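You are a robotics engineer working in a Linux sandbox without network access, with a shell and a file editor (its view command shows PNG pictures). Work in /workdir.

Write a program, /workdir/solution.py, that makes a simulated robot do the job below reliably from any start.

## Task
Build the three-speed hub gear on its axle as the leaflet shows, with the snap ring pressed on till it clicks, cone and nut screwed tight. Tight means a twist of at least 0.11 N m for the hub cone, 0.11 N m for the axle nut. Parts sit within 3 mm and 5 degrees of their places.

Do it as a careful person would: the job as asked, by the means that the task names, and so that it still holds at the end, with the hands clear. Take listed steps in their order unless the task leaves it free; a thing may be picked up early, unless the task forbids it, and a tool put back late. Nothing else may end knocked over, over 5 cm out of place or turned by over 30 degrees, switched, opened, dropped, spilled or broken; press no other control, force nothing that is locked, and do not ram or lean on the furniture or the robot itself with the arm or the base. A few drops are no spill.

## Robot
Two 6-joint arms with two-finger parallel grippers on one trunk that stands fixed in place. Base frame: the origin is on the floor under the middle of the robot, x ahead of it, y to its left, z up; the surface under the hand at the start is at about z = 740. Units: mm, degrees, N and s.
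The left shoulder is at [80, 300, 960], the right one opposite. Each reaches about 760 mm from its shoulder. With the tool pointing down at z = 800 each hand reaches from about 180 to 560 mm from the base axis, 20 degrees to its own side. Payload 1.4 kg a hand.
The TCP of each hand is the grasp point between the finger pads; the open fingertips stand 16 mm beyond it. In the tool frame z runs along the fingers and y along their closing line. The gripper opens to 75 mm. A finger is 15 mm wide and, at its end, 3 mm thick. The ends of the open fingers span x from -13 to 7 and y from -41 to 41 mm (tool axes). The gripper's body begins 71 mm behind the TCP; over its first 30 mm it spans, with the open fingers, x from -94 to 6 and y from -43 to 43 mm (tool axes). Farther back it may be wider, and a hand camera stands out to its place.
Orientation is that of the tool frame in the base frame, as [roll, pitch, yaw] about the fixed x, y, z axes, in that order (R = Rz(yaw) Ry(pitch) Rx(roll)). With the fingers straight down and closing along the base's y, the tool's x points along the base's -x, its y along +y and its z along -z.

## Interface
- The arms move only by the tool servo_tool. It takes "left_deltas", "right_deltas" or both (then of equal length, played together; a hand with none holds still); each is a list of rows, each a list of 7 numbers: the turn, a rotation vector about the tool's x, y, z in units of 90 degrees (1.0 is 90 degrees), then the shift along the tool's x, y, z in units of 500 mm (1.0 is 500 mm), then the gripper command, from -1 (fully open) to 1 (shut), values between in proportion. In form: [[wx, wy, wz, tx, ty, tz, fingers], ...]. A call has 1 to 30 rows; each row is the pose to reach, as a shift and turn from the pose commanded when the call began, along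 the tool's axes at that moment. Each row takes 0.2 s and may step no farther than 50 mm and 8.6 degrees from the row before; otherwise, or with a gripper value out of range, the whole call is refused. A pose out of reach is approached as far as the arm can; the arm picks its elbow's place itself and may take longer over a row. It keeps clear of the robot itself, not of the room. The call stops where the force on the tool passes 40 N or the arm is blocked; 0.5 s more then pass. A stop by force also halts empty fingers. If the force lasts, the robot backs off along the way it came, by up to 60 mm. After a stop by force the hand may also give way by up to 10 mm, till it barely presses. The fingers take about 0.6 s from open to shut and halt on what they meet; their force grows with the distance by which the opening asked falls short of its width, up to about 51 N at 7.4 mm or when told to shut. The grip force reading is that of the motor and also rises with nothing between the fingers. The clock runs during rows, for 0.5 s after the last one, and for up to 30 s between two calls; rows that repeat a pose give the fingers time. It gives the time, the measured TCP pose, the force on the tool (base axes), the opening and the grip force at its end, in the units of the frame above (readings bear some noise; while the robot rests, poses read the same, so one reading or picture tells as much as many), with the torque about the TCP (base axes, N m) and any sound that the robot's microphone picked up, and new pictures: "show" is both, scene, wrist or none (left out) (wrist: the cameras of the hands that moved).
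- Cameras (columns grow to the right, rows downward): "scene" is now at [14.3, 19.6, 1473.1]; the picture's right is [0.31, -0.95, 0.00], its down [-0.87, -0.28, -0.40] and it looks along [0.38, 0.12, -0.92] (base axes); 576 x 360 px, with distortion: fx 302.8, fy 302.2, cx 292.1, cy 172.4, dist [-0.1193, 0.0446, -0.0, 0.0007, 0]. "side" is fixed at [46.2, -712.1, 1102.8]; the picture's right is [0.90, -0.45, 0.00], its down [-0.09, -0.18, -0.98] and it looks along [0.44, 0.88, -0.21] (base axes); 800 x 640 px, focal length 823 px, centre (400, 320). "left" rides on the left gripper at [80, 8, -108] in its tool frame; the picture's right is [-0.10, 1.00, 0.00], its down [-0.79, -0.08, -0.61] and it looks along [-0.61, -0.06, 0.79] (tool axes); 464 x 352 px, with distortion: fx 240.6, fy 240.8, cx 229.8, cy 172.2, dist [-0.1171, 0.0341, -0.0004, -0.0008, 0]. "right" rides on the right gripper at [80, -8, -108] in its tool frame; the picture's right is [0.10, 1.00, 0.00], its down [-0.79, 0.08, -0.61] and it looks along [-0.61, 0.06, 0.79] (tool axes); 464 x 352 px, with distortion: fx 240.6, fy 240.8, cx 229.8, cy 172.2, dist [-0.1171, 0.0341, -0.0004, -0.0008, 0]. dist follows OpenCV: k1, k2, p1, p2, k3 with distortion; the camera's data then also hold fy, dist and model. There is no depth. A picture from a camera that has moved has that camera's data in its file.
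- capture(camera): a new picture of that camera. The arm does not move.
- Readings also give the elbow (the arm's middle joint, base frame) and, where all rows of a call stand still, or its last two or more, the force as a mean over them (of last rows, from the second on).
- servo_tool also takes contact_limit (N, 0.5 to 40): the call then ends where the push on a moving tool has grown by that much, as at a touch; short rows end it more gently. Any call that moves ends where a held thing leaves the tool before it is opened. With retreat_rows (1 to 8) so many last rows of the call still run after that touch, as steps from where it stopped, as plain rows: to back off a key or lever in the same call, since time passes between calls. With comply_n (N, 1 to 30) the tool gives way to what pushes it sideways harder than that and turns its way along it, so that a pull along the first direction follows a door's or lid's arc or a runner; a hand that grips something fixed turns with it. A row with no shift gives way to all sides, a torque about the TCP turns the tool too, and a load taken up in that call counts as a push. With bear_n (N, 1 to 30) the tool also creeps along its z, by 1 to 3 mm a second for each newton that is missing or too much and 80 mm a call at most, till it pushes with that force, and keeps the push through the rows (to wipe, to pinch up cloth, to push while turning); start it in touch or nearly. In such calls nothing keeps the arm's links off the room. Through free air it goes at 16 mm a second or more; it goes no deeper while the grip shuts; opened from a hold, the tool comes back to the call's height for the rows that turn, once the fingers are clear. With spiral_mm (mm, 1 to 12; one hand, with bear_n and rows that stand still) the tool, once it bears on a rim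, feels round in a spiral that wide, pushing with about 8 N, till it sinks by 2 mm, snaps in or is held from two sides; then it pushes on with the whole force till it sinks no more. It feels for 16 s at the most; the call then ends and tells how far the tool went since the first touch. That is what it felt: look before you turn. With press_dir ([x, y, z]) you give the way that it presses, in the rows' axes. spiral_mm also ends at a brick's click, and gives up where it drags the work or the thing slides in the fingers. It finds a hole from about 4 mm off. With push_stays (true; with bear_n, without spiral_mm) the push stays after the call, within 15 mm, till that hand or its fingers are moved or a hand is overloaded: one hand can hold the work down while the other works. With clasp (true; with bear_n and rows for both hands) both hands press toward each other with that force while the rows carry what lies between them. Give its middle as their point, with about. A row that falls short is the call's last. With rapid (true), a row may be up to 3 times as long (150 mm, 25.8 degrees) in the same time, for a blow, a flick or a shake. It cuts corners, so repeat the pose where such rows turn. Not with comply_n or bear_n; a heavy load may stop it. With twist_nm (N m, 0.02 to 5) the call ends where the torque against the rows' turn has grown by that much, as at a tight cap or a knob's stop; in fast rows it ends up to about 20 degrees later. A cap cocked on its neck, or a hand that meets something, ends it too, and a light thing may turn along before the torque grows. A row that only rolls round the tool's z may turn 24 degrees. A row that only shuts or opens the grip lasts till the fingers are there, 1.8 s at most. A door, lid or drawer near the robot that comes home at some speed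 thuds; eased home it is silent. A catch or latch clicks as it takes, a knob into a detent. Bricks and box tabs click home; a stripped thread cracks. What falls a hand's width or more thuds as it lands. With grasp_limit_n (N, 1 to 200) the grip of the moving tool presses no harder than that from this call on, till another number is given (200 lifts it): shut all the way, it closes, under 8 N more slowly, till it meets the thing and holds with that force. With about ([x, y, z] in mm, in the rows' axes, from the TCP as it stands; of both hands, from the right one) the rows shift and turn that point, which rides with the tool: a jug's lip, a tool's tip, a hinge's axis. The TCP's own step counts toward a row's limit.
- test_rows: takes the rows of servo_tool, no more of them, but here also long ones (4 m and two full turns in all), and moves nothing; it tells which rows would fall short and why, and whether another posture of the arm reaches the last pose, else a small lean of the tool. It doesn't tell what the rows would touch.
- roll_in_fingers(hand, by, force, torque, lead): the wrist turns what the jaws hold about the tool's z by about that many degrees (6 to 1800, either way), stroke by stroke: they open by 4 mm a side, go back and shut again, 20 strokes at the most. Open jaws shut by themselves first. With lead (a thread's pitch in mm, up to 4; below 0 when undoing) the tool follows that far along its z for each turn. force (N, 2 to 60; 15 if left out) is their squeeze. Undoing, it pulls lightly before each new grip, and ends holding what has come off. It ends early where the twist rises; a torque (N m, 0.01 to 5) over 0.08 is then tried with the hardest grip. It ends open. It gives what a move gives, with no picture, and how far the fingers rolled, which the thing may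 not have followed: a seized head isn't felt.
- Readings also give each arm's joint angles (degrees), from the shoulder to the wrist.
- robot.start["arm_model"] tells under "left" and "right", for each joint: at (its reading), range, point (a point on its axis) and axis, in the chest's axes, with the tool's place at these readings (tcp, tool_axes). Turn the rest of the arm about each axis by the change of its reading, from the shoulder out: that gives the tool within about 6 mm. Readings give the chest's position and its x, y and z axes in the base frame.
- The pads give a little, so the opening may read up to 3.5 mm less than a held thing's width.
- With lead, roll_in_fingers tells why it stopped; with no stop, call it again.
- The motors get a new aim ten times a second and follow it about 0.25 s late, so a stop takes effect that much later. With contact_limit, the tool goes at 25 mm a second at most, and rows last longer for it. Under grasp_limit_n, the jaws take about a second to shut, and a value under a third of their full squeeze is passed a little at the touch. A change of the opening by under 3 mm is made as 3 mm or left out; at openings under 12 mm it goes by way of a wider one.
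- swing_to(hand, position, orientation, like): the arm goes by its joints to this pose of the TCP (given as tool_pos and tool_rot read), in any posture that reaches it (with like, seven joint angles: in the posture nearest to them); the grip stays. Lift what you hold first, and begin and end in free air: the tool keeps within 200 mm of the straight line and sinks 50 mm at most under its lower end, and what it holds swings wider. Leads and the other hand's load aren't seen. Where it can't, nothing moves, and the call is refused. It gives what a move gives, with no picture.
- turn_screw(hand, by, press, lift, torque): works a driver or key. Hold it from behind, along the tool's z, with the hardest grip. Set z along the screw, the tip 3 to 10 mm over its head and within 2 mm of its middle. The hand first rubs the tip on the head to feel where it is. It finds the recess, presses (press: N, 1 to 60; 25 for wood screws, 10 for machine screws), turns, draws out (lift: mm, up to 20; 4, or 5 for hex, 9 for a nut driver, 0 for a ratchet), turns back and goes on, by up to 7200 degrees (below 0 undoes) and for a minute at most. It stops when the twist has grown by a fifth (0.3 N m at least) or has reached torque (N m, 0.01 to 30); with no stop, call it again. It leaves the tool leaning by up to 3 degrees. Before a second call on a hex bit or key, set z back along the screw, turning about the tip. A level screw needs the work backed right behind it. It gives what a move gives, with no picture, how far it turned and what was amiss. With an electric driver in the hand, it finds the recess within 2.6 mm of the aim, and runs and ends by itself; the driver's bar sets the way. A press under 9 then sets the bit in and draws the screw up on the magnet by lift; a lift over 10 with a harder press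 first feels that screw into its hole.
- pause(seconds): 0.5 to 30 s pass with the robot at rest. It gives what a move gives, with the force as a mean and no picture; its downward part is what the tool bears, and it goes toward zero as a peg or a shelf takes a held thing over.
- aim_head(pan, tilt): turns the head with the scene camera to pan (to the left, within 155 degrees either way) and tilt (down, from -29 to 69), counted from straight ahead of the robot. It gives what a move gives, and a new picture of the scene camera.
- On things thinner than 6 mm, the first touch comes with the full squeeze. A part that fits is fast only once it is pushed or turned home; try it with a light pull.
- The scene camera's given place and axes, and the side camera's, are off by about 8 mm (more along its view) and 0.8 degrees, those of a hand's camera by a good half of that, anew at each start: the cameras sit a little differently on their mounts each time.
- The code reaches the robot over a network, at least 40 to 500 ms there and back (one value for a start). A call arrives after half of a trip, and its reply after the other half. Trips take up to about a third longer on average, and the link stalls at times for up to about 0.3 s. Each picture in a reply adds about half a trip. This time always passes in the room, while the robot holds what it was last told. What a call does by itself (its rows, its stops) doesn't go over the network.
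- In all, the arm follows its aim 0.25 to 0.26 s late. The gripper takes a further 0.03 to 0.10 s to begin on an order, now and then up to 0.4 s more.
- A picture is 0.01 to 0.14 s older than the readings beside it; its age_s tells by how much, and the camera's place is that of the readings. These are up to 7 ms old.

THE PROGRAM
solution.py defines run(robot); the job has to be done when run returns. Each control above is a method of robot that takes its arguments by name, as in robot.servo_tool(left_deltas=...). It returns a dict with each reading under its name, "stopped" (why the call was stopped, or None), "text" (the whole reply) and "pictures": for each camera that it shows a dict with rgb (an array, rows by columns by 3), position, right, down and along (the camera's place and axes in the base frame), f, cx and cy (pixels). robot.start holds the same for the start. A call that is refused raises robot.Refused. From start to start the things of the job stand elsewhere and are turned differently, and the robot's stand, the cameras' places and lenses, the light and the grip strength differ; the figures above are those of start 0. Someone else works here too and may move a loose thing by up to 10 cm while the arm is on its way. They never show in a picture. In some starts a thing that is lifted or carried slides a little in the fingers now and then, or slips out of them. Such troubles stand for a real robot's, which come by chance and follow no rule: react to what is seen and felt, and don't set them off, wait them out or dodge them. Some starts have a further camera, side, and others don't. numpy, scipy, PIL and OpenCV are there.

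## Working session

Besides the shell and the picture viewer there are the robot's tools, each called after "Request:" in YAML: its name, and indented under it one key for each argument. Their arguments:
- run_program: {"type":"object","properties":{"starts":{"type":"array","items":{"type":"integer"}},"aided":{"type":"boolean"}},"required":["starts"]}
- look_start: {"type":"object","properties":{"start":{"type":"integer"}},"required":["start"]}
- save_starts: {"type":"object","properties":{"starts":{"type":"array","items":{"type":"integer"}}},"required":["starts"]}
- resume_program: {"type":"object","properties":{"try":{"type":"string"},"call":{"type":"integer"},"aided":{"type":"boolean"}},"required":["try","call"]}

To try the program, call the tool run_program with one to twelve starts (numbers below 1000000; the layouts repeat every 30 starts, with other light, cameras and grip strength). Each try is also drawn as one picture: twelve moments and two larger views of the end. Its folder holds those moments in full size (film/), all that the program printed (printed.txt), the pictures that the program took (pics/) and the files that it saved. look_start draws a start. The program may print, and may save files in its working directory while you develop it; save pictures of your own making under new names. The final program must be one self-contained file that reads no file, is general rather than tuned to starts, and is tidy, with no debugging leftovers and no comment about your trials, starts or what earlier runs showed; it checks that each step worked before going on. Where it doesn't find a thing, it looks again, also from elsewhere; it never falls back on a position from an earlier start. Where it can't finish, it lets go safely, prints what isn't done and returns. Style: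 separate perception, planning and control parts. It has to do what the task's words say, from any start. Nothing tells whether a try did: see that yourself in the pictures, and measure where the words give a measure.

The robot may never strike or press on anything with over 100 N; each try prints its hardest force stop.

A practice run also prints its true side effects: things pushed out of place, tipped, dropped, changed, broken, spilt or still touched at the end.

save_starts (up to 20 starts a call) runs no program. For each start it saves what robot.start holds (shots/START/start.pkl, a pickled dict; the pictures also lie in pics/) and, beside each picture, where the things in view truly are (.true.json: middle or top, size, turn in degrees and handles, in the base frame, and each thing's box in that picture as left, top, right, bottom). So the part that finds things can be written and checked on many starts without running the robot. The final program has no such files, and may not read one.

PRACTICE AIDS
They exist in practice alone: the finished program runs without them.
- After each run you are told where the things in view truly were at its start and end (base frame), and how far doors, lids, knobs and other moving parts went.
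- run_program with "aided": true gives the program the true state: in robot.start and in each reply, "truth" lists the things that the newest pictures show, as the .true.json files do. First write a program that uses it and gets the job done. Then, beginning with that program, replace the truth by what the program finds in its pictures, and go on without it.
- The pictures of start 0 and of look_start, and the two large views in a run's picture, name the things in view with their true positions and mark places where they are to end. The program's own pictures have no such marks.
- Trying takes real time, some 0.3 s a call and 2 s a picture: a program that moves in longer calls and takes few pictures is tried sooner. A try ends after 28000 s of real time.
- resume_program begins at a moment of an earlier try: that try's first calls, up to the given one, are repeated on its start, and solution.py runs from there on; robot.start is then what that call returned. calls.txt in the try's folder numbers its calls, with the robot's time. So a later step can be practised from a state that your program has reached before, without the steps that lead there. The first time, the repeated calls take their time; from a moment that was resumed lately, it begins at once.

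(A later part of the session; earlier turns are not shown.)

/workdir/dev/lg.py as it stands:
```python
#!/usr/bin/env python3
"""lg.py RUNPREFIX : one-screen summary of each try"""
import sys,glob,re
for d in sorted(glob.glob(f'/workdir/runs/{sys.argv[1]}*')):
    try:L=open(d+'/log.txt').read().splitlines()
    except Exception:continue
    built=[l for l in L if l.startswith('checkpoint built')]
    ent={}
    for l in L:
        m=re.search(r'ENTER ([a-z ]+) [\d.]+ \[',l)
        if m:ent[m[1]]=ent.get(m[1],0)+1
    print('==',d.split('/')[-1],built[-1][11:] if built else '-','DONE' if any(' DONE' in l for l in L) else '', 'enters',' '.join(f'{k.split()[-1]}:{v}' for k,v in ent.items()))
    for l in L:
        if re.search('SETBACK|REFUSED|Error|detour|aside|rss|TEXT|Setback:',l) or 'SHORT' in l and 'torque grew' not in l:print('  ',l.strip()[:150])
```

Request:
run_program:
  starts: [39,41,43,44,46,49,51,53]

```text
start 39: the program ran to its end; ended at 5631 s after 3231 calls; force stops 0; side effects: none; picture: runs/057_start39/film.png
truly, at the start (base frame, mm): planet cage middle [385.0, -179.0, 749.0], turned 127.0 degrees; pinion pin middle [472.0, -92.0, 764.0], turned -90.0 degrees; planet pinion middle [392.0, 206.0, 745.0], turned 75.0 degrees; pinion pin middle [472.0, -132.0, 764.0], turned -90.0 degrees; planet pinion middle [333.0, 52.0, 745.0], turned -1.0 degrees; pinion pin middle [472.0, -172.0, 764.0], turned -90.0 degrees; planet pinion middle [531.0, 345.0, 745.0], turned -159.0 degrees; cage plate middle [529.0, -107.0, 762.0], turned -50.0 degrees; sliding clutch middle [469.0, 402.0, 749.0], turned -37.0 degrees; gear ring middle [649.0, -12.0, 760.0], turned -164.0 degrees; clutch spring middle [582.0, 3.0, 749.0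], turned 51.0 degrees; pawl middle [684.0, -83.0, 747.0], turned 164.0 degrees; pawl middle [647.0, -190.0, 747.0], turned 127.0 degrees; ball ring middle [566.0, 203.0, 750.0], turned 53.0 degrees; sprocket driver middle [395.0, 123.0, 754.0], turned -156.0 degrees; sprocket middle [549.0, -191.0, 762.0], turned -80.0 degrees
truly, at the end (base frame, mm): planet cage middle [508.0, 30.0, 791.0], turned 138.0 degrees; pinion pin middle [497.0, 18.0, 804.0], turned -57.0 degrees; planet pinion middle [497.0, 18.0, 805.0], turned 63.0 degrees; pinion pin middle [503.0, 45.0, 804.0], turned -177.0 degrees; planet pinion middle [503.0, 45.0, 805.0], turned -123.0 degrees; pinion pin middle [523.0, 26.0, 804.0], turned 64.0 degrees; planet pinion middle [523.0, 26.0, 805.0], turned -19.0 degrees; cage plate middle [508.0, 30.0, 812.0], turned 15.0 degrees; sliding clutch middle [508.0, 30.0, 824.0], turned -85.0 degrees; gear ring middle [508.0, 30.0, 808.0], turned -136.0 degrees; clutch spring middle [508.0, 30.0, 843.0], turned 11.0 degrees; pawl middle [497.0, 43.0, 829.0], turned -135.0 degrees; pawl middle [521.0, 18.0, 829.0], turned 46.0 degrees; ball ring middle [508.0, 30.0, 832.0], turned 37.0 degrees; sprocket driver middle [507.0, 30.0, 846.0], turned -162.0 degrees; sprocket middle [507.0, 30.0, 849.0], turned -40.0 degrees

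start 41: the program ran to its end; ended at 2384 s after 1949 calls; force stops 0; side effects: hub plate is still touched; picture: runs/057_start41/film.png
truly, at the start (base frame, mm): planet cage middle [381.0, 212.0, 749.0], turned -99.0 degrees; pinion pin middle [441.0, -41.0, 764.0], turned -96.0 degrees; planet pinion middle [585.0, 177.0, 745.0], turned -171.0 degrees; pinion pin middle [436.0, -81.0, 764.0], turned -96.0 degrees; planet pinion middle [407.0, 36.0, 745.0], turned -166.0 degrees; pinion pin middle [432.0, -121.0, 764.0], turned -96.0 degrees; planet pinion middle [355.0, 326.0, 745.0], turned 130.0 degrees; cage plate middle [496.0, -63.0, 762.0], turned -56.0 degrees; sliding clutch middle [272.0, 200.0, 749.0], turned -167.0 degrees; gear ring middle [385.0, 119.0, 760.0], turned 149.0 degrees; clutch spring middle [283.0, 36.0, 749.0], turned 129.0 degrees; pawl middle [564.0, 136.0, 747.0], turned -5.0 degrees; pawl middle [333.0, 26.0, 747.0], turned -101.0 degrees; ball ring middle [538.0, 68.0, 750.0], turned -89.0 degrees; sprocket driver middle [561.0, 428.0, 754.0], turned -127.0 degrees; sprocket middle [506.0, -149.0, 762.0], turned -86.0 degrees
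truly, at the end (base frame, mm): planet cage middle [458.0, 80.0, 791.0], turned 164.0 degrees; pinion pin middle [448.0, 91.0, 804.0], turned 162.0 degrees; planet pinion middle [454.0, 65.0, 805.0], turned -82.0 degrees; pinion pin middle [454.0, 65.0, 804.0], turned -59.0 degrees; planet pinion middle [475.0, 83.0, 805.0], turned 1.0 degrees; pinion pin middle [475.0, 83.0, 804.0], turned 87.0 degrees; planet pinion middle [448.0, 91.0, 805.0], turned 64.0 degrees; cage plate middle [459.0, 79.0, 820.0], turned -73.0 degrees; sliding clutch middle [272.0, 200.0, 749.0], turned -167.0 degrees; gear ring middle [385.0, 119.0, 760.0], turned 149.0 degrees; clutch spring middle [283.0, 36.0, 749.0], turned 129.0 degrees; pawl middle [564.0, 136.0, 747.0], turned -5.0 degrees; pawl middle [333.0, 26.0, 747.0], turned -101.0 degrees; ball ring middle [468.0, 251.0, 750.0], turned -36.0 degrees; sprocket driver middle [561.0, 428.0, 754.0], turned -127.0 degrees; sprocket middle [506.0, -149.0, 762.0], turned -86.0 degrees

start 43: the program ran to its end; ended at 2151 s after 1274 calls; force stops 0; side effects: hub plate is still touched; picture: runs/057_start43/film.png
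truly, at the start (base frame, mm): planet cage middle [458.0, 233.0, 749.0], turned 137.0 degrees; pinion pin middle [322.0, -115.0, 764.0], turned -94.0 degrees; planet pinion middle [332.0, -40.0, 745.0], turned 56.0 degrees; pinion pin middle [319.0, -155.0, 764.0], turned -94.0 degrees; planet pinion middle [252.0, -60.0, 745.0], turned -45.0 degrees; pinion pin middle [317.0, -195.0, 764.0], turned -94.0 degrees; planet pinion middle [553.0, 177.0, 745.0], turned -117.0 degrees; cage plate middle [378.0, -134.0, 762.0], turned -54.0 degrees; sliding clutch middle [512.0, 337.0, 749.0], turned -36.0 degrees; gear ring middle [581.0, -110.0, 760.0], turned 66.0 degrees; clutch spring middle [495.0, -394.0, 749.0], turned 147.0 degrees; pawl middle [462.0, -54.0, 747.0], turned 96.0 degrees; pawl middle [411.0, -425.0, 747.0], turned -22.0 degrees; ball ring middle [564.0, 98.0, 750.0], turned 162.0 degrees; sprocket driver middle [349.0, 61.0, 754.0], turned 53.0 degrees; sprocket middle [392.0, -220.0, 762.0], turned -84.0 degrees
truly, at the end (base frame, mm): planet cage middle [408.0, -20.0, 791.0], turned 27.0 degrees; pinion pin middle [424.0, -21.0, 804.0], turned 148.0 degrees; planet pinion middle [424.0, -21.0, 805.0], turned 176.0 degrees; pinion pin middle [400.0, -7.0, 804.0], turned -90.0 degrees; planet pinion middle [400.0, -7.0, 805.0], turned -22.0 degrees; pinion pin middle [399.0, -34.0, 804.0], turned 32.0 degrees; planet pinion middle [400.0, -33.0, 805.0], turned -65.0 degrees; cage plate middle [450.0, 137.0, 782.0], turned -162.0 degrees; sliding clutch middle [512.0, 337.0, 749.0], turned -36.0 degrees; gear ring middle [581.0, -110.0, 760.0], turned 66.0 degrees; clutch spring middle [495.0, -394.0, 749.0], turned 147.0 degrees; pawl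 middle [462.0, -54.0, 747.0], turned 96.0 degrees; pawl middle [411.0, -425.0, 747.0], turned -22.0 degrees; ball ring middle [564.0, 98.0, 750.0], turned 162.0 degrees; sprocket driver middle [349.0, 61.0, 754.0], turned 53.0 degrees; sprocket middle [392.0, -220.0, 762.0], turned -84.0 degrees

start 44: the program ran to its end; ended at 2633 s after 1700 calls; force stops 0; side effects: none; picture: runs/057_start44/film.png
truly, at the start (base frame, mm): planet cage middle [514.0, 319.0, 749.0], turned 137.0 degrees; pinion pin middle [349.0, 23.0, 764.0], turned -97.0 degrees; planet pinion middle [395.0, 417.0, 745.0], turned 84.0 degrees; pinion pin middle [344.0, -17.0, 764.0], turned -97.0 degrees; planet pinion middle [298.0, 444.0, 745.0], turned 114.0 degrees; pinion pin middle [339.0, -56.0, 764.0], turned -97.0 degrees; planet pinion middle [461.0, 216.0, 745.0], turned 6.0 degrees; cage plate middle [404.0, 1.0, 762.0], turned -57.0 degrees; sliding clutch middle [449.0, 485.0, 749.0], turned 47.0 degrees; gear ring middle [596.0, 407.0, 760.0], turned 87.0 degrees; clutch spring middle [572.0, 232.0, 749.0], turned -76.0 degrees; pawl middle [343.0, 86.0, 747.0], turned 157.0 degrees; pawl middle [527.0, 15.0, 747.0], turned -36.0 degrees; ball ring middle [616.0, 117.0, 750.0], turned 91.0 degrees; sprocket driver middle [549.0, -104.0, 754.0], turned 19.0 degrees; sprocket middle [413.0, -86.0, 762.0], turned -87.0 degrees
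truly, at the end (base frame, mm): planet cage middle [458.0, 130.0, 791.0], turned -43.0 degrees; pinion pin middle [468.0, 142.0, 804.0], turned 152.0 degrees; planet pinion middle [468.0, 141.0, 805.0], turned -67.0 degrees; pinion pin middle [442.0, 133.0, 804.0], turned -149.0 degrees; planet pinion middle [463.0, 115.0, 805.0], turned 173.0 degrees; pinion pin middle [463.0, 115.0, 804.0], turned 69.0 degrees; planet pinion middle [442.0, 133.0, 805.0], turned 2.0 degrees; cage plate middle [458.0, 130.0, 812.0], turned -38.0 degrees; sliding clutch middle [458.0, 130.0, 824.0], turned -6.0 degrees; gear ring middle [458.0, 130.0, 808.0], turned -97.0 degrees; clutch spring middle [458.0, 130.0, 843.0], turned -89.0 degrees; pawl middle [476.0, 128.0, 829.0], turned -97.0 degrees; ball ring middle [458.0, 130.0, 832.0], turned 106.0 degrees; sprocket driver middle [457.0, 131.0, 878.0], turned 57.0 degrees; sprocket middle [485.0, 265.0, 742.0], turned 54.0 degrees; hub ball race middle [370.0, -161.0, 762.0], turned -97.0 degrees

start 46: the program ran to its end; ended at 2054 s after 1262 calls; force stops 0; side effects: none; picture: runs/057_start46/film.png
truly, at the start (base frame, mm): planet cage middle [358.0, 176.0, 749.0], turned 74.0 degrees; pinion pin middle [374.0, -184.0, 764.0], turned -82.0 degrees; planet pinion middle [534.0, 34.0, 745.0], turned -90.0 degrees; pinion pin middle [379.0, -224.0, 764.0], turned -82.0 degrees; planet pinion middle [373.0, 306.0, 745.0], turned -15.0 degrees; pinion pin middle [385.0, -263.0, 764.0], turned -82.0 degrees; planet pinion middle [521.0, 325.0, 745.0], turned 135.0 degrees; cage plate middle [433.0, -191.0, 762.0], turned -42.0 degrees; sliding clutch middle [495.0, 61.0, 749.0], turned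 96.0 degrees; gear ring middle [570.0, -39.0, 760.0], turned -125.0 degrees; clutch spring middle [538.0, 108.0, 749.0], turned -107.0 degrees; pawl middle [335.0, 29.0, 747.0], turned 16.0 degrees; pawl middle [387.0, -53.0, 747.0], turned -156.0 degrees; ball ring middle [309.0, -84.0, 750.0], turned 57.0 degrees; sprocket driver middle [569.0, 190.0, 754.0], turned -114.0 degrees; sprocket middle [464.0, -272.0, 762.0], turned -72.0 degrees
truly, at the end (base frame, mm): planet cage middle [458.0, -20.0, 791.0], turned 65.0 degrees; pinion pin middle [443.0, -14.0, 804.0], turned -48.0 degrees; planet pinion middle [443.0, -14.0, 805.0], turned -98.0 degrees; pinion pin middle [460.0, -36.0, 804.0], turned -10.0 degrees; planet pinion middle [471.0, -11.0, 805.0], turned -167.0 degrees; pinion pin middle [471.0, -11.0, 804.0], turned 112.0 degrees; planet pinion middle [460.0, -36.0, 805.0], turned -127.0 degrees; cage plate middle [433.0, -191.0, 762.0], turned -42.0 degrees; sliding clutch middle [495.0, 61.0, 749.0], turned 96.0 degrees; gear ring middle [570.0, -39.0, 760.0], turned -125.0 degrees; clutch spring middle [538.0, 108.0, 749.0], turned -107.0 degrees; pawl middle [335.0, 29.0, 747.0], turned 16.0 degrees; pawl middle [387.0, -53.0, 747.0], turned -156.0 degrees; ball ring middle [309.0, -84.0, 750.0], turned 57.0 degrees; sprocket driver middle [569.0, 190.0, 754.0], turned -114.0 degrees; sprocket middle [464.0, -272.0, 762.0], turned -72.0 degrees

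start 49: the program ran to its end; ended at 4551 s after 3109 calls; force stops 0; side effects: none; picture: runs/057_start49/film.png
truly, at the start (base frame, mm): planet cage middle [495.0, 197.0, 749.0], turned 135.0 degrees; pinion pin middle [391.0, -190.0, 764.0], turned -90.0 degrees; planet pinion middle [489.0, 0.0, 745.0], turned -150.0 degrees; pinion pin middle [391.0, -230.0, 764.0], turned -90.0 degrees; planet pinion middle [417.0, -44.0, 745.0], turned 176.0 degrees; pinion pin middle [391.0, -270.0, 764.0], turned -90.0 degrees; planet pinion middle [639.0, 310.0, 745.0], turned 170.0 degrees; cage plate middle [448.0, -205.0, 762.0], turned -50.0 degrees; sliding clutch middle [391.0, 231.0, 749.0], turned -104.0 degrees; gear ring middle [381.0, 18.0, 760.0], turned -148.0 degrees; clutch spring middle [623.0, -136.0, 749.0], turned 54.0 degrees; pawl middle [321.0, -380.0, 747.0], turned 61.0 degrees; pawl middle [305.0, -282.0, 747.0], turned -73.0 degrees; ball ring middle [564.0, 96.0, 750.0], turned -52.0 degrees; sprocket driver middle [595.0, -241.0, 754.0], turned -10.0 degrees; sprocket middle [468.0, -290.0, 762.0], turned -80.0 degrees
truly, at the end (base frame, mm): planet cage middle [458.0, -70.0, 791.0], turned 168.0 degrees; pinion pin middle [455.0, -85.0, 804.0], turned -36.0 degrees; planet pinion middle [473.0, -64.0, 805.0], turned 105.0 degrees; pinion pin middle [446.0, -60.0, 804.0], turned -52.0 degrees; planet pinion middle [446.0, -60.0, 805.0], turned 130.0 degrees; pinion pin middle [473.0, -64.0, 804.0], turned 110.0 degrees; planet pinion middle [456.0, -85.0, 805.0], turned -108.0 degrees; cage plate middle [458.0, -70.0, 812.0], turned -65.0 degrees; sliding clutch middle [458.0, -70.0, 824.0], turned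 -141.0 degrees; gear ring middle [459.0, -69.0, 808.0], turned 60.0 degrees; clutch spring middle [458.0, -71.0, 843.0], turned 61.0 degrees; pawl middle [474.0, -78.0, 829.0], turned -116.0 degrees; pawl middle [444.0, -61.0, 829.0], turned 60.0 degrees; ball ring middle [458.0, -70.0, 832.0], turned -70.0 degrees; sprocket driver middle [458.0, -70.0, 846.0], turned 19.0 degrees; sprocket middle [459.0, -70.0, 849.0], turned -104.0 degrees

start 51: the program ran to its end; ended at 2608 s after 1679 calls; force stops 0; side effects: none; picture: runs/057_start51/film.png
truly, at the start (base frame, mm): planet cage middle [309.0, -14.0, 749.0], turned 142.0 degrees; pinion pin middle [391.0, 60.0, 764.0], turned -90.0 degrees; planet pinion middle [417.0, 206.0, 745.0], turned -114.0 degrees; pinion pin middle [391.0, 20.0, 764.0], turned -90.0 degrees; planet pinion middle [601.0, 278.0, 745.0], turned -98.0 degrees; pinion pin middle [391.0, -20.0, 764.0], turned -90.0 degrees; planet pinion middle [293.0, 545.0, 745.0], turned 3.0 degrees; cage plate middle [448.0, 45.0, 762.0], turned -50.0 degrees; sliding clutch middle [503.0, 177.0, 749.0], turned -79.0 degrees; gear ring middle [586.0, 388.0, 760.0], turned -68.0 degrees; clutch spring middle [563.0, 27.0, 749.0], turned 38.0 degrees; pawl middle [565.0, -28.0, 747.0], turned 148.0 degrees; pawl middle [319.0, 123.0, 747.0], turned 123.0 degrees; ball ring middle [422.0, 279.0, 750.0], turned -33.0 degrees; sprocket driver middle [363.0, 454.0, 754.0], turned -8.0 degrees; sprocket middle [468.0, -40.0, 762.0], turned -80.0 degrees
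truly, at the end (base frame, mm): planet cage middle [458.0, 180.0, 791.0], turned -78.0 degrees; pinion pin middle [473.0, 184.0, 804.0], turned 128.0 degrees; planet pinion middle [447.0, 191.0, 805.0], turned -150.0 degrees; pinion pin middle [454.0, 165.0, 804.0], turned 39.0 degrees; planet pinion middle [473.0, 184.0, 805.0], turned 92.0 degrees; pinion pin middle [447.0, 192.0, 804.0], turned 147.0 degrees; planet pinion middle [454.0, 165.0, 805.0], turned 38.0 degrees; cage plate middle [458.0, 180.0, 812.0], turned -72.0 degrees; sliding clutch middle [458.0, 180.0, 824.0], turned -105.0 degrees; gear ring middle [458.0, 180.0, 808.0], turned 158.0 degrees; clutch spring middle [458.0, 180.0, 843.0], turned 42.0 degrees; pawl middle [452.0, 164.0, 829.0], turned 158.0 degrees; ball ring middle [458.0, 180.0, 832.0], turned -49.0 degrees; sprocket driver middle [458.0, 180.0, 846.0], turned -44.0 degrees; sprocket middle [458.0, 181.0, 849.0], turned -42.0 degrees; hub ball race middle [458.0, 180.0, 859.0], turned -49.0 degrees

start 53: the program ran to its end; ended at 4488 s after 2929 calls; force stops 0; side effects: none; picture: runs/057_start53/film.png
truly, at the start (base frame, mm): planet cage middle [439.0, -180.0, 749.0], turned -22.0 degrees; pinion pin middle [515.0, -107.0, 764.0], turned -84.0 degrees; planet pinion middle [482.0, 48.0, 745.0], turned -97.0 degrees; pinion pin middle [519.0, -147.0, 764.0], turned -84.0 degrees; planet pinion middle [415.0, 301.0, 745.0], turned 19.0 degrees; pinion pin middle [524.0, -186.0, 764.0], turned -84.0 degrees; planet pinion middle [606.0, 303.0, 745.0], turned 155.0 degrees; cage plate middle [573.0, -116.0, 762.0], turned -44.0 degrees; sliding clutch middle [409.0, 155.0, 749.0], turned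 -68.0 degrees; gear ring middle [421.0, -84.0, 760.0], turned -176.0 degrees; clutch spring middle [590.0, -390.0, 749.0], turned 60.0 degrees; pawl middle [447.0, -352.0, 747.0], turned 65.0 degrees; pawl middle [355.0, -169.0, 747.0], turned -113.0 degrees; ball ring middle [484.0, 177.0, 750.0], turned 55.0 degrees; sprocket driver middle [621.0, 37.0, 754.0], turned -46.0 degrees; sprocket middle [602.0, -198.0, 762.0], turned -74.0 degrees
truly, at the end (base frame, mm): planet cage middle [508.0, -20.0, 791.0], turned -43.0 degrees; pinion pin middle [493.0, -16.0, 804.0], turned -72.0 degrees; planet pinion middle [512.0, -35.0, 805.0], turned 79.0 degrees; pinion pin middle [512.0, -35.0, 804.0], turned -4.0 degrees; planet pinion middle [493.0, -16.0, 805.0], turned 12.0 degrees; pinion pin middle [519.0, -9.0, 804.0], turned 129.0 degrees; planet pinion middle [519.0, -9.0, 805.0], turned 20.0 degrees; cage plate middle [508.0, -20.0, 812.0], turned -48.0 degrees; sliding clutch middle [508.0, -20.0, 824.0], turned -78.0 degrees; gear ring middle [508.0, -20.0, 808.0], turned -140.0 degrees; clutch spring middle [508.0, -20.0, 843.0], turned 108.0 degrees; pawl middle [519.0, -35.0, 829.0], turned -140.0 degrees; pawl middle [497.0, -7.0, 829.0], turned -141.0 degrees; ball ring middle [508.0, -20.0, 832.0], turned 30.0 degrees; sprocket driver middle [508.0, -20.0, 846.0], turned -54.0 degrees; sprocket middle [508.0, -19.0, 849.0], turned -55.0 degrees
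```

```bash
cd /workdir; python dev/lg.py 057 | cut -c1-170
```

```text
== 057_start39 built20 call 3227 t 3481 DONE enters cage:2 pin:8 pinion:3 plate:59 clutch:2 ring:2 spring:1 pawl:7 ring:1 driver:2 sprocket:1 ring:1 race:1 cone:5 nut:21
   c150 axle [506.   40.5 740. ] rss 457
   c809 SETBACK the cage plate does not go in
   c982 SETBACK the cage plate does not go in
   c983 aside 36.7 [-0.6  0.  -0.8]
   c1192 SETBACK the cage plate does not go in
   c1554 SETBACK the parts at the axle do not look as they should
   c1565 SETBACK the parts at the axle do not look as they should
   c1566 aside 30.6 [-0.5  0.  -0.9]
   c1648 detour pawl right 48.0 -25.0 [389.   17.2 763.2] 0.0 28
   c1664 SETBACK the pawl is not where it was
   c1747 detour pawl right 48.0 -25.1 [389.   17.2 763.2] 0.0 28
   c1760 SETBACK the pawl is not where it was
   c1843 detour pawl right 48.0 -25.1 [389.   17.2 763.2] 0.0 28
   c1856 SETBACK the pawl is not where it was
   c1939 detour pawl right 48.0 -25.1 [389.   17.2 763.2] 0.0 28
   c1952 SETBACK the pawl is not where it was
   c2035 detour pawl right 48.0 -25.1 [389.   17.2 763.2] 0.0 28
   c2051 SETBACK the pawl is not where it was
   c2134 detour pawl right 48.0 -25.1 [389.   17.2 763.2] 0.0 28
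   c2147 SETBACK the pawl is not where it was
   c2230 detour pawl right 48.0 -25.1 [389.   17.2 763.2] 0.0 28
   c2245 SETBACK the pawl is not where it was
   c2328 detour pawl right 48.0 -31.4 [389.   17.2 763.2] 0.0 28
   TEXT 2636 heard: snap
   TEXT 2845 the left forearm leant on something, up to 4 N
   c2854 detour axle nut left 48.0 -25.6 [388.1  57.8 757.7] 0.0 33
   c3041 SETBACK the axle nut does not go in
   SHORT 3220 stopped stopped in row 20 (left hand): the held thing left the tool; the commanded pose is now the measured one
   c3231 rss 457 cpu 293.1
== 057_start41 built7 call 611 t 607  enters cage:2 pin:3 pinion:3 plate:136
   c150 axle [467.9  76.2 740. ] rss 461
   c150 detour ball ring left 20.0 -34.3 [477.5 248.3 765.7] 0.0 74
   c789 SETBACK the cage plate does not go in
   c941 SETBACK the cage plate does not go in
   c942 aside 34.9 [-0.6  0.  -0.8]
   c1114 SETBACK the cage plate does not go in
   c1271 SETBACK the cage plate does not go in
   c1272 aside 35.0 [-0.6 -0.  -0.8]
   c1468 SETBACK the cage plate does not go in
   c1629 SETBACK the cage plate does not go in
   c1630 aside 34.5 [-0.6  0.  -0.8]
   c1809 SETBACK the cage plate does not go in
   c1949 SETBACK the cage plate does not go in
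   <run_path>.Setback: the cage plate could not be fitted
   c1949 rss 461 cpu 236.0
== 057_start43 built7 call 534 t 619  enters cage:2 pin:3 pinion:3
   c130 axle [404.3 -21.6 740. ] rss 426
   c545 SETBACK the cage plate is not where it was
   c628 detour cage plate right 40.0 69.3 [444.5 137.6 757.1] -60.7 60
   c637 SETBACK the cage plate is not where it was
   c720 detour cage plate right 30.0 8.5 [448.8 132.4 758.1] 0.0 60
   c737 SETBACK the cage plate is not where it was
   c820 detour cage plate right 30.0 8.5 [448.8 132.4 758.1] 0.0 60
   c837 SETBACK the cage plate is not where it was
   c920 detour cage plate right 40.0 69.3 [444.5 137.6 757.1] -60.7 60
   c936 SETBACK the cage plate is not where it was
   c1019 detour cage plate right 30.0 8.5 [448.8 132.4 758.1] 0.0 60
   c1036 SETBACK the cage plate is not where it was
   c1119 detour cage plate right 30.0 8.5 [448.8 132.4 758.1] 0.0 60
   c1136 SETBACK the cage plate is not where it was
   c1219 detour cage plate right 40.0 69.3 [444.5 137.6 757.1] -60.7 60
   c1274 SETBACK the cage plate is held so that it cannot be seated
   <run_path>.Setback: the cage plate could not be fitted
   c1274 rss 426 cpu 109.3
== 057_start44 built15 call 1202 t 1380  enters cage:2 pin:3 pinion:3 plate:2 clutch:1 ring:2 spring:1 pawl:11 ring:1 driver:2 sprocket:8
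   c146 axle [456.9 142.3 740. ] rss 453
   c803 SETBACK the right arm does not reach
   c872 SETBACK the right arm does not reach
   c1001 SETBACK the parts at the axle do not look as they should
   c1002 aside 41.5 [-0.7 -0.  -0.7]
   c1300 SETBACK the sprocket does not go home
   c1311 SETBACK the sprocket has shifted in the fingers
   c1312 aside -22.6 [ 0.4  0.  -0.9]
   c1346 SETBACK the fingers missed the sprocket
   c1462 SETBACK the parts at the axle do not look as they should
   c1463 aside 20.0 [-0.3  0.  -0.9]
   c1487 SETBACK the sprocket is not where it was
   c1588 SETBACK the fingers missed the sprocket
   c1689 SETBACK the fingers missed the sprocket
   c1700 SETBACK the sprocket is not where it was
   <run_path>.Setback: the sprocket could not be fitted
   c1700 rss 453 cpu 135.4
== 057_start46 built7 call 573 t 631  enters cage:2 pin:3 pinion:3
   c146 axle [442.9 -26.8 740. ] rss 452
   c584 SETBACK the cage plate is not where it was
   c667 detour cage plate left 40.0 -18.0 [472.4 248.9 757.1] 0.0 60
   c680 SETBACK the cage plate is not where it was
   c763 detour cage plate left 40.0 -18.0 [472.4 248.9 757.1] 0.0 60
   c776 SETBACK the cage plate is not where it was
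   c859 detour cage plate left 40.0 -17.9 [472.4 248.9 757.1] 0.0 60
   c872 SETBACK the cage plate is not where it was
   c955 detour cage plate left 40.0 -18.0 [472.4 248.9 757.1] 0.0 60
   c969 SETBACK the cage plate is not where it was
   c1052 detour cage plate left 40.0 -18.0 [472.4 248.9 757.1] 0.0 60
   c1066 SETBACK the cage plate is not where it was
   c1149 detour cage plate left 40.0 -18.0 [472.4 248.9 757.1] 0.0 60
   c1165 SETBACK the cage plate is not where it was
   c1248 detour cage plate left 40.0 -17.9 [472.4 248.9 757.1] 0.0 60
   c1262 SETBACK the cage plate is not where it was
   <run_path>.Setback: the cage plate could not be fitted
   c1262 rss 452 cpu 99.9
== 057_start49 built17 call 2523 t 2598  enters cage:2 pin:4 pinion:3 plate:103 clutch:1 ring:2 spring:1 pawl:2 ring:1 driver:2 sprocket:1 ring:1
   c146 axle [452.9 -65.5 740. ] rss 446
   c162 SETBACK the planet cage is not where it was
   c617 detour planet pinion left 40.0 44.6 [417.2 111.6 757.8] 0.0 30.8
   c911 SETBACK the cage plate does not go in
   c1072 SETBACK the cage plate does not go in
   c1073 aside 46.1 [-0.7 -0.  -0.7]
   c1276 SETBACK the cage plate does not go in
   c1437 SETBACK the cage plate does not go in
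   c1438 aside 37.2 [-0.6 -0.  -0.8]
   c1648 SETBACK the cage plate does not go in
   c2000 detour pawl right 20.0 84.8 [394.3  50.2 765.7] 0.0 28
   c2086 detour pawl right 20.0 -72.9 [394.3  50.2 765.7] 0.0 28
   SHORT 2209 stopped stopped (left hand): the held thing left the tool; the commanded pose is now the measured one
   TEXT 2209 stopped (left hand): the held thing left the tool; the commanded pose is now the measured one
   c2218 SETBACK the parts at the axle do not look as they should
   c2231 SETBACK the ball ring is not on the axle
   TEXT 2518 heard: snap
   SHORT 2546 stopped stopped in row 5 (right hand): the held thing left the tool; the commanded pose is now the measured one
   c2546 SETBACK the right arm stopped: stopped in row 5 (right hand): the held thing left the tool; the commanded pose is now the measured one
   c2629 SETBACK the ball race was not found
   c2709 SETBACK the ball race was not found
   c2789 SETBACK the ball race was not found
   c2869 SETBACK the ball race was not found
   c2949 SETBACK the ball race was not found
   c3029 SETBACK the ball race was not found
   c3109 SETBACK the ball race was not found
   <run_path>.Setback: the ball race could not be fitted
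   c3109 rss 446 cpu 295.7
== 057_start51 built20 call 1675 t 1716 DONE enters cage:2 pin:3 pinion:3 plate:3 clutch:1 ring:2 spring:1 pawl:2 ring:1 driver:2 sprocket:1 ring:1 race:1 cone:1 nut:1
   c150 axle [461.  194.7 740. ] rss 461
   c150 detour sliding clutch left -20.0 -70.3 [452.4 446.4 765.7] 59.7 31
   c176 SETBACK the fingers do not get round the sliding clutch
   c177 detour sliding clutch left -20.0 73.1 [452.4 446.5 766. ] 59.7 25
   c404 SETBACK the right arm does not reach
   c576 detour planet pinion left 48.0 13.0 [498.2 303.9 756.7] 0.0 30.8
   c920 SETBACK the right arm does not reach
   c950 SETBACK the right arm does not reach
   c950 aside 37.7 [-0.6  0.  -0.8]
   c1035 SETBACK the right arm does not reach
   TEXT 1313 heard: snap
   c1679 rss 461 cpu 141.8
== 057_start53 built20 call 2925 t 3129 DONE enters cage:4 pin:6 pinion:3 plate:116 clutch:1 ring:2 spring:1 pawl:2 ring:1 driver:2 sprocket:3 ring:1 race:1 cone:1 nut:2
   c146 axle [518.9 -15.2 740. ] rss 450
   c812 SETBACK the cage plate does not go in
   c983 SETBACK the cage plate does not go in
   c984 aside 37.7 [-0.6  0.  -0.8]
   c1191 SETBACK the cage plate does not go in
   c1358 SETBACK the cage plate does not go in
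   c1359 aside 38.6 [-0.6 -0.  -0.8]
   c1566 SETBACK the cage plate does not go in
   c1749 SETBACK the cage plate does not go in
   c1750 aside 38.3 [-0.6 -0.  -0.8]
   c2229 SETBACK the ball ring is not where it was
   TEXT 2555 heard: snap
   c2929 rss 450 cpu 305.6
```

View /workdir/runs/057_start51/film.png

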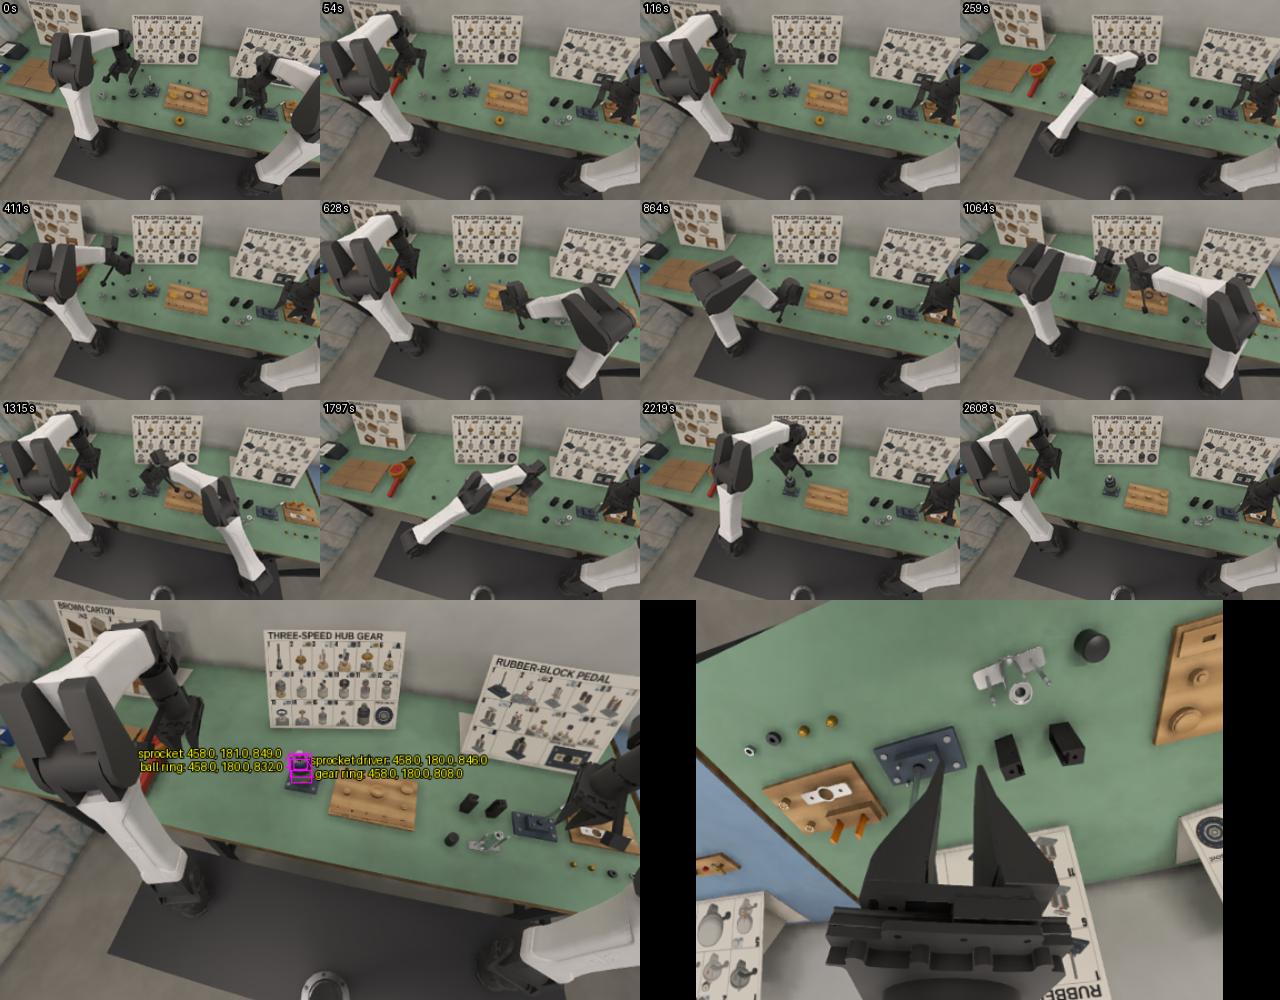

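```bash
cd /workdir; cat runs/057_start51/printed.txt | head; sed -n '/built19/,$p' runs/057_start51/log.txt | grep -v "closing\|lined" | tail -32 | cut -c1-170
```

```text
   c1546 SEAT axle nut [ 0.9 -0.5 -1. ] [-0.8, -1.3, 11.5]
   c1549 screw left 20 -94.7 65.3
[169 c1563] gauge axle nut 0.72 [  0.4  -0.5 142. ] tilt [0.2 0. ] yaw 47.9 | [0.59 0.72] 0.88 
   c1566 wrung False -140.8 16.0
   c1571 wrung False -118.3 16.0
   c1576 wrung False -118.0 16.0
   c1581 wrung False -118.0 16.0
[170 c1587] gauge axle nut 0.74 [  0.4  -0.9 140.8] tilt [ 0.3 -0.1] yaw -94.9 | [0.6  0.74] 0.82 
   c1589 wrung False -118.0 16.0
   c1594 wrung False -118.3 16.0
   c1599 wrung False -118.2 16.0
   c1604 wrung False -118.2 16.0
[171 c1610] gauge axle nut 0.77 [  0.5  -0.8 139.5] tilt [ 0.3 -0.1] yaw -94.2 | [0.59 0.77] 0.78 
   c1612 wrung False -118.0 16.0
   c1617 wrung False -118.3 16.0
   c1622 wrung False -118.3 16.0
   c1627 wrung False -117.9 16.0
[172 c1633] gauge axle nut 0.8 [  0.5  -0.9 138.3] tilt [ 0.1 -0.2] yaw -94.6 | [0.6 0.8] 0.77 
   c1635 wrung False -118.3 16.0
   c1640 wrung False -118.0 16.0
   c1645 wrung False -118.1 16.0
   c1650 wrung False -118.1 16.0
[173 c1656] gauge axle nut 0.77 [  0.7  -0.8 136.9] tilt [ 0.2 -0. ] yaw -94.7 | [0.6  0.77] 0.78 
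   c1658 wrung False -118.1 16.0
  SHORT 1663 stopped stopped in row 24 (left hand): the torque grew by the amount asked; the commanded pose is now the measured one
   c1663 wrung True -110.4 16.0
  SHORT 1668 stopped stopped in row 4 (left hand): the torque grew by the amount asked; the commanded pose is now the measured one
   c1668 wrung True 0.7 16.0
[174 c1674] gauge axle nut 0.78 [  0.6  -0.7 136. ] tilt [-0.1 -0.1] yaw 34.6 | [0.6  0.78] 0.83 
checkpoint built20 call 1675 t 1716
   c1679 DONE
   c1679 rss 461 cpu 141.8
```

```bash
cd /workdir; sed -n '/built7/,$p' runs/057_start41/log.txt | grep -v "closing\|lined" | head -36 | cut -c1-210; echo; sed -n '/built7/,/built8/p' runs/057_start51/log.txt | grep -v "closing\|lined" | head -30 | cut -c1-210
```

```text
checkpoint built7 call 611 t 607
   c611 way cage plate left 36.0 27.9 -2.1
[57 c622] locate cage plate 0.85 [  37.7 -140.1   19.6] tilt [-0.3  0.2] yaw 33.2 [0.85]
[58 c626] locate cage plate 0.86 [  35.8 -141.    19.9] tilt [-0.3  0. ] yaw 33.3 [0.86]
[59 c629] locate cage plate 0.83 [  35.7 -142.3   20. ] tilt [-0.6  0.2] yaw 33.1 [0.83]
   c630 gripped 42.5 44
[60 c641] gauge cage plate 0.73 [  0.2  -0.2 156.7] tilt [ 0.9 -0.7] yaw 13.6 | [0.68 0.68 0.73] 0.93 [ 4.   0.1 17.6] [   0.5   -0.    41.1 -105.2]
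   c641 hold [ 4.   0.1 17.6] [ 4.5  0.  17.4]
checkpoint over8 call 641 t 630
   c643 ENTER cage plate 146.7 [-1.1  0.1 -2.5] [0.2, -0.2, 0.3]
[61 c646] gauge cage plate 0.75 [ -0.4   0.9 144. ] tilt [-0.3 -0.1] yaw 14.8 | [0.71 0.67 0.75] 0.84 [ 4.   0.2 17.6] [   0.5   -0.    41.1 -105. ]
[62 c650] gauge cage plate 0.84 [-0.7  0.4 81.8] tilt [-0.5  0.2] yaw 15.1 | [0.61 0.66 0.84] 0.67 [ 4.1  0.2 17.4] [   0.5   -0.2   41.4 -105.9]
   c652 ENTER cage plate 77.6 [-0.3 -0.3 -1.4] [-2.4, 1.3, 6.8]
[63 c655] gauge cage plate 0.83 [ 0.3 -0.4 77. ] tilt [-0.2  0.2] yaw 13.9 | [0.62 0.64 0.83] 0.71 [ 4.1  0.1 17.4] [   0.5   -0.1   41.4 -106.5]
[64 c659] gauge cage plate 0.86 [-0.7  0.3 80.6] tilt [0.  0.1] yaw 13.6 | [0.61 0.65 0.86] 0.71 [ 4.1  0.2 17.4] [   0.5   -0.1   41.3 -106.3]
   c661 ENTER cage plate 77.6 [ 0.2  0.3 -1.5] [-2.6, 1.0, 6.2]
[65 c664] gauge cage plate 0.82 [ 0.3 -0.4 77. ] tilt [0.1 0.2] yaw 13.6 | [0.62 0.64 0.82] 0.72 [ 4.1  0.1 17.5] [   0.5   -0.    41.4 -106.3]
[66 c668] gauge cage plate 0.83 [-0.7  0.3 81.6] tilt [0.  0.3] yaw 13.6 | [0.62 0.66 0.83] 0.75 [ 4.   0.1 17.6] [   0.6   -0.1   41.4 -105.9]
   c670 ENTER cage plate 77.6 [-0.6  0.1 -1.7] [-2.8, 0.9, 6.7]
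[67 c673] gauge cage plate 0.82 [ 0.3 -0.2 76.9] tilt [-0.1  0. ] yaw 14.1 | [0.62 0.63 0.82] 0.74 [ 4.2  0.1 17.4] [   0.5   -0.    41.5 -106.4]
[68 c677] gauge cage plate 0.84 [-0.8  0.3 81.2] tilt [-0.1  0.1] yaw 13.8 | [0.62 0.66 0.84] 0.7 [ 4.1  0.1 17.5] [   0.5   -0.1   41.4 -105.8]
   c680 ENTER cage plate 77.6 [-0.3 -0.3 -1.5] [-3.5, 1.4, 5.6]
[69 c683] gauge cage plate 0.82 [ 0.4 -0.3 77.1] tilt [-0.3  0.1] yaw 14.4 | [0.62 0.62 0.82] 0.75 [ 4.1  0.1 17.4] [   0.5   -0.    41.5 -105.7]
[70 c687] gauge cage plate 0.84 [-0.5  0.3 81.8] tilt [0.1 0.1] yaw 14.1 | [0.62 0.66 0.84] 0.65 [ 4.   0.1 17.6] [   0.5   -0.    41.4 -105.6]
   c691 ENTER cage plate 77.6 [-0.5  0.  -1.4] [-2.7, 0.5, 4.4]
[71 c694] gauge cage plate 0.83 [ 0.4 -0.2 77. ] tilt [-0.4 -0. ] yaw 15.0 | [0.62 0.63 0.83] 0.75 [ 4.1  0.1 17.5] [   0.5   -0.    41.5 -105.5]
[72 c698] gauge cage plate 0.83 [-0.7  0.5 83.2] tilt [-0.4 -0.1] yaw 15.0 | [0.61 0.65 0.83] 0.68 [ 4.1  0.2 17.5] [   0.5   -0.    41.4 -105.1]
   c700 ENTER cage plate 77.6 [-0.3 -0.7 -1.3] [-0.7, 1.0, 3.0]
[73 c703] gauge cage plate 0.83 [ 0.3 -0.5 77.2] tilt [-0.5  0.7] yaw 14.9 | [0.63 0.64 0.83] 0.74 [ 4.   0.1 17.6] [   0.5    0.    41.4 -105.3]
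[74 c707] gauge cage plate 0.85 [-0.2  0.6 81.7] tilt [0.3 0.2] yaw 14.2 | [0.63 0.67 0.85] 0.66 [ 4.   0.  17.5] [   0.5    0.    41.5 -105.2]
   c713 ENTER cage plate 77.6 [-0.2  1.3 -1. ] [-1.9, 0.2, 4.9]
[75 c717] gauge cage plate 0.84 [-0.6  0.4 82.1] tilt [-0.  -0.3] yaw 14.7 | [0.62 0.65 0.84] 0.68 [ 4.1  0.2 17.5] [   0.5   -0.    41.5 -105.1]
   c720 ENTER cage plate 77.6 [-0.2 -0.4 -1.2] [-2.3, 0.1, 4.5]
[76 c724] gauge cage plate 0.84 [-0.1  0.3 81.6] tilt [-0. -0.] yaw 14.9 | [0.6  0.65 0.84] 0.64 [ 4.1  0.2 17.5] [   0.4    0.    41.5 -105. ]
   c727 ENTER cage plate 77.6 [-0.1  0.4 -1.3] [-1.7, 1.5, 8.1]
[77 c730] gauge cage plate 0.83 [ 0.5 -0.4 77. ] tilt [-0.6  0.2] yaw 14.8 | [0.62 0.62 0.83] 0.72 [ 4.1  0.1 17.5] [   0.5    0.    41.5 -105.2]

checkpoint built7 call 678 t 696
   c678 way cage plate left 36.0 31.9 0.1
[64 c689] locate cage plate 0.82 [  -6.6 -135.8   19.9] tilt [-0.3  0.3] yaw 41.3 [0.82]
[65 c693] locate cage plate 0.82 [  -7.1 -135.    20.3] tilt [-0.5 -0. ] yaw 41.8 [0.82]
[66 c696] locate cage plate 0.8 [  -6.4 -135.2   19.9] tilt [-0.9  0.1] yaw 41.5 [0.8]
   c697 gripped 42.5 44
[67 c708] gauge cage plate 0.74 [ -1.6  -0.4 155.8] tilt [ 1.6 -0. ] yaw 26.3 | [0.7  0.68 0.74] 0.95 [ 5.1  0.  17.6] [  0.4   0.2  41.1 147.3]
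   c708 hold [ 5.1  0.  17.6] [ 4.5  0.  17.4]
checkpoint over8 call 708 t 716
   c712 ENTER cage plate 146.7 [-1.1 -0.5 -3.5] [-0.8, 0.8, 1.1]
[68 c715] gauge cage plate 0.72 [ -0.5   0.5 143.5] tilt [-0.3 -0.1] yaw 27.6 | [0.73 0.65 0.72] 0.94 [ 5.2 -0.1 17.6] [  0.5   0.3  41.  147. ]
[69 c719] gauge cage plate 0.83 [-0.5 -0.3 81.4] tilt [-1.4  0.4] yaw 27.0 | [0.67 0.68 0.83] 0.85 [ 5.  -0.  17.8] [  0.5   0.   41.4 144.8]
   c722 ENTER cage plate 77.6 [ 0.1 -0.6 -1.6] [-3.3, 1.0, 8.6]
[70 c725] gauge cage plate 0.82 [ 0.7 -0.3 76.8] tilt [-0.7  0.1] yaw 24.6 | [0.67 0.64 0.82] 0.87 [ 5.1  0.  17.7] [  0.5  -0.1  41.4 145.1]
[71 c729] gauge cage plate 0.82 [-0.1  0.4 83.6] tilt [-0.5  0.2] yaw 25.1 | [0.66 0.65 0.82] 0.85 [ 4.9 -0.  17.8] [  0.5  -0.   41.4 146.2]
   c731 ENTER cage plate 77.6 [-0.8  0.6 -3.3] [-0.2, 0.0, 0.8]
[72 c734] gauge cage plate 0.84 [-0.4  0.3 74.8] tilt [-0.5 -0.2] yaw 26.5 | [0.68 0.66 0.84] 0.85 [ 5.  -0.  17.6] [  0.5  -0.   41.4 144.6]
   c735 SEAT cage plate [-0.2 -0.6 -0. ] [-1.5, 0.1, 3.9]
[73 c741] gauge cage plate 0.89 [ 0.3  0.3 69.4] tilt [-0.3  0.1] yaw 27.1 | [0.66 0.67 0.89] 0.94  [  0.3   0.   41.4 147.3]
checkpoint built8 call 742 t 750
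```

```bash
cd /workdir/dev; cat sn.py; rm -f ../pics/a.png; python sn.py ../runs/057_start41 60 62 63 s=5 w=420 c=3 2>&1 | tail -3
```

```text
# show notes: sn.py rundir n n n ... [s=scale] [w=size] [c=cols] [raw]
from dv import *
o=dict(s='3',w='400',c='4');A=[a for a in sys.argv[2:] if a.isdigit()];o.update(a.split('=') for a in sys.argv[2:] if '=' in a)
ims=[];d=sys.argv[1] if '/' in sys.argv[1] else '../runs/'+sys.argv[1]
for n in map(int,A):
    tag,kind,pose,views,bodies=undump(f'{d}/n{n:03d}.pkl');c=apply(pose,UP*kind.height/2)
    for v in views[-2:] if 'last' not in sys.argv else views[-1:]:
        near=[b for b in bodies if norm((b[1][:3,3]-c)[:2])<45]
        m=draw(v,[] if 'raw' in sys.argv else [(kind.shape,pose)]+near,float(o['s']),c,(int(o['w']),)*2);
        if 'nov' in sys.argv and getattr(v,'novelty',None) is not None:
            ims.append(m);v.rgb=np.uint8(np.dstack([v.novelty]*3)*200);m=draw(v,[(kind.shape,pose)],float(o['s']),c,(int(o['w']),)*2)
        cv2.putText(m,str(n),(3,14),0,.5,(255,255,0));ims.append(m)
mont(ims,int(o['c']),'../pics/a.png')
```

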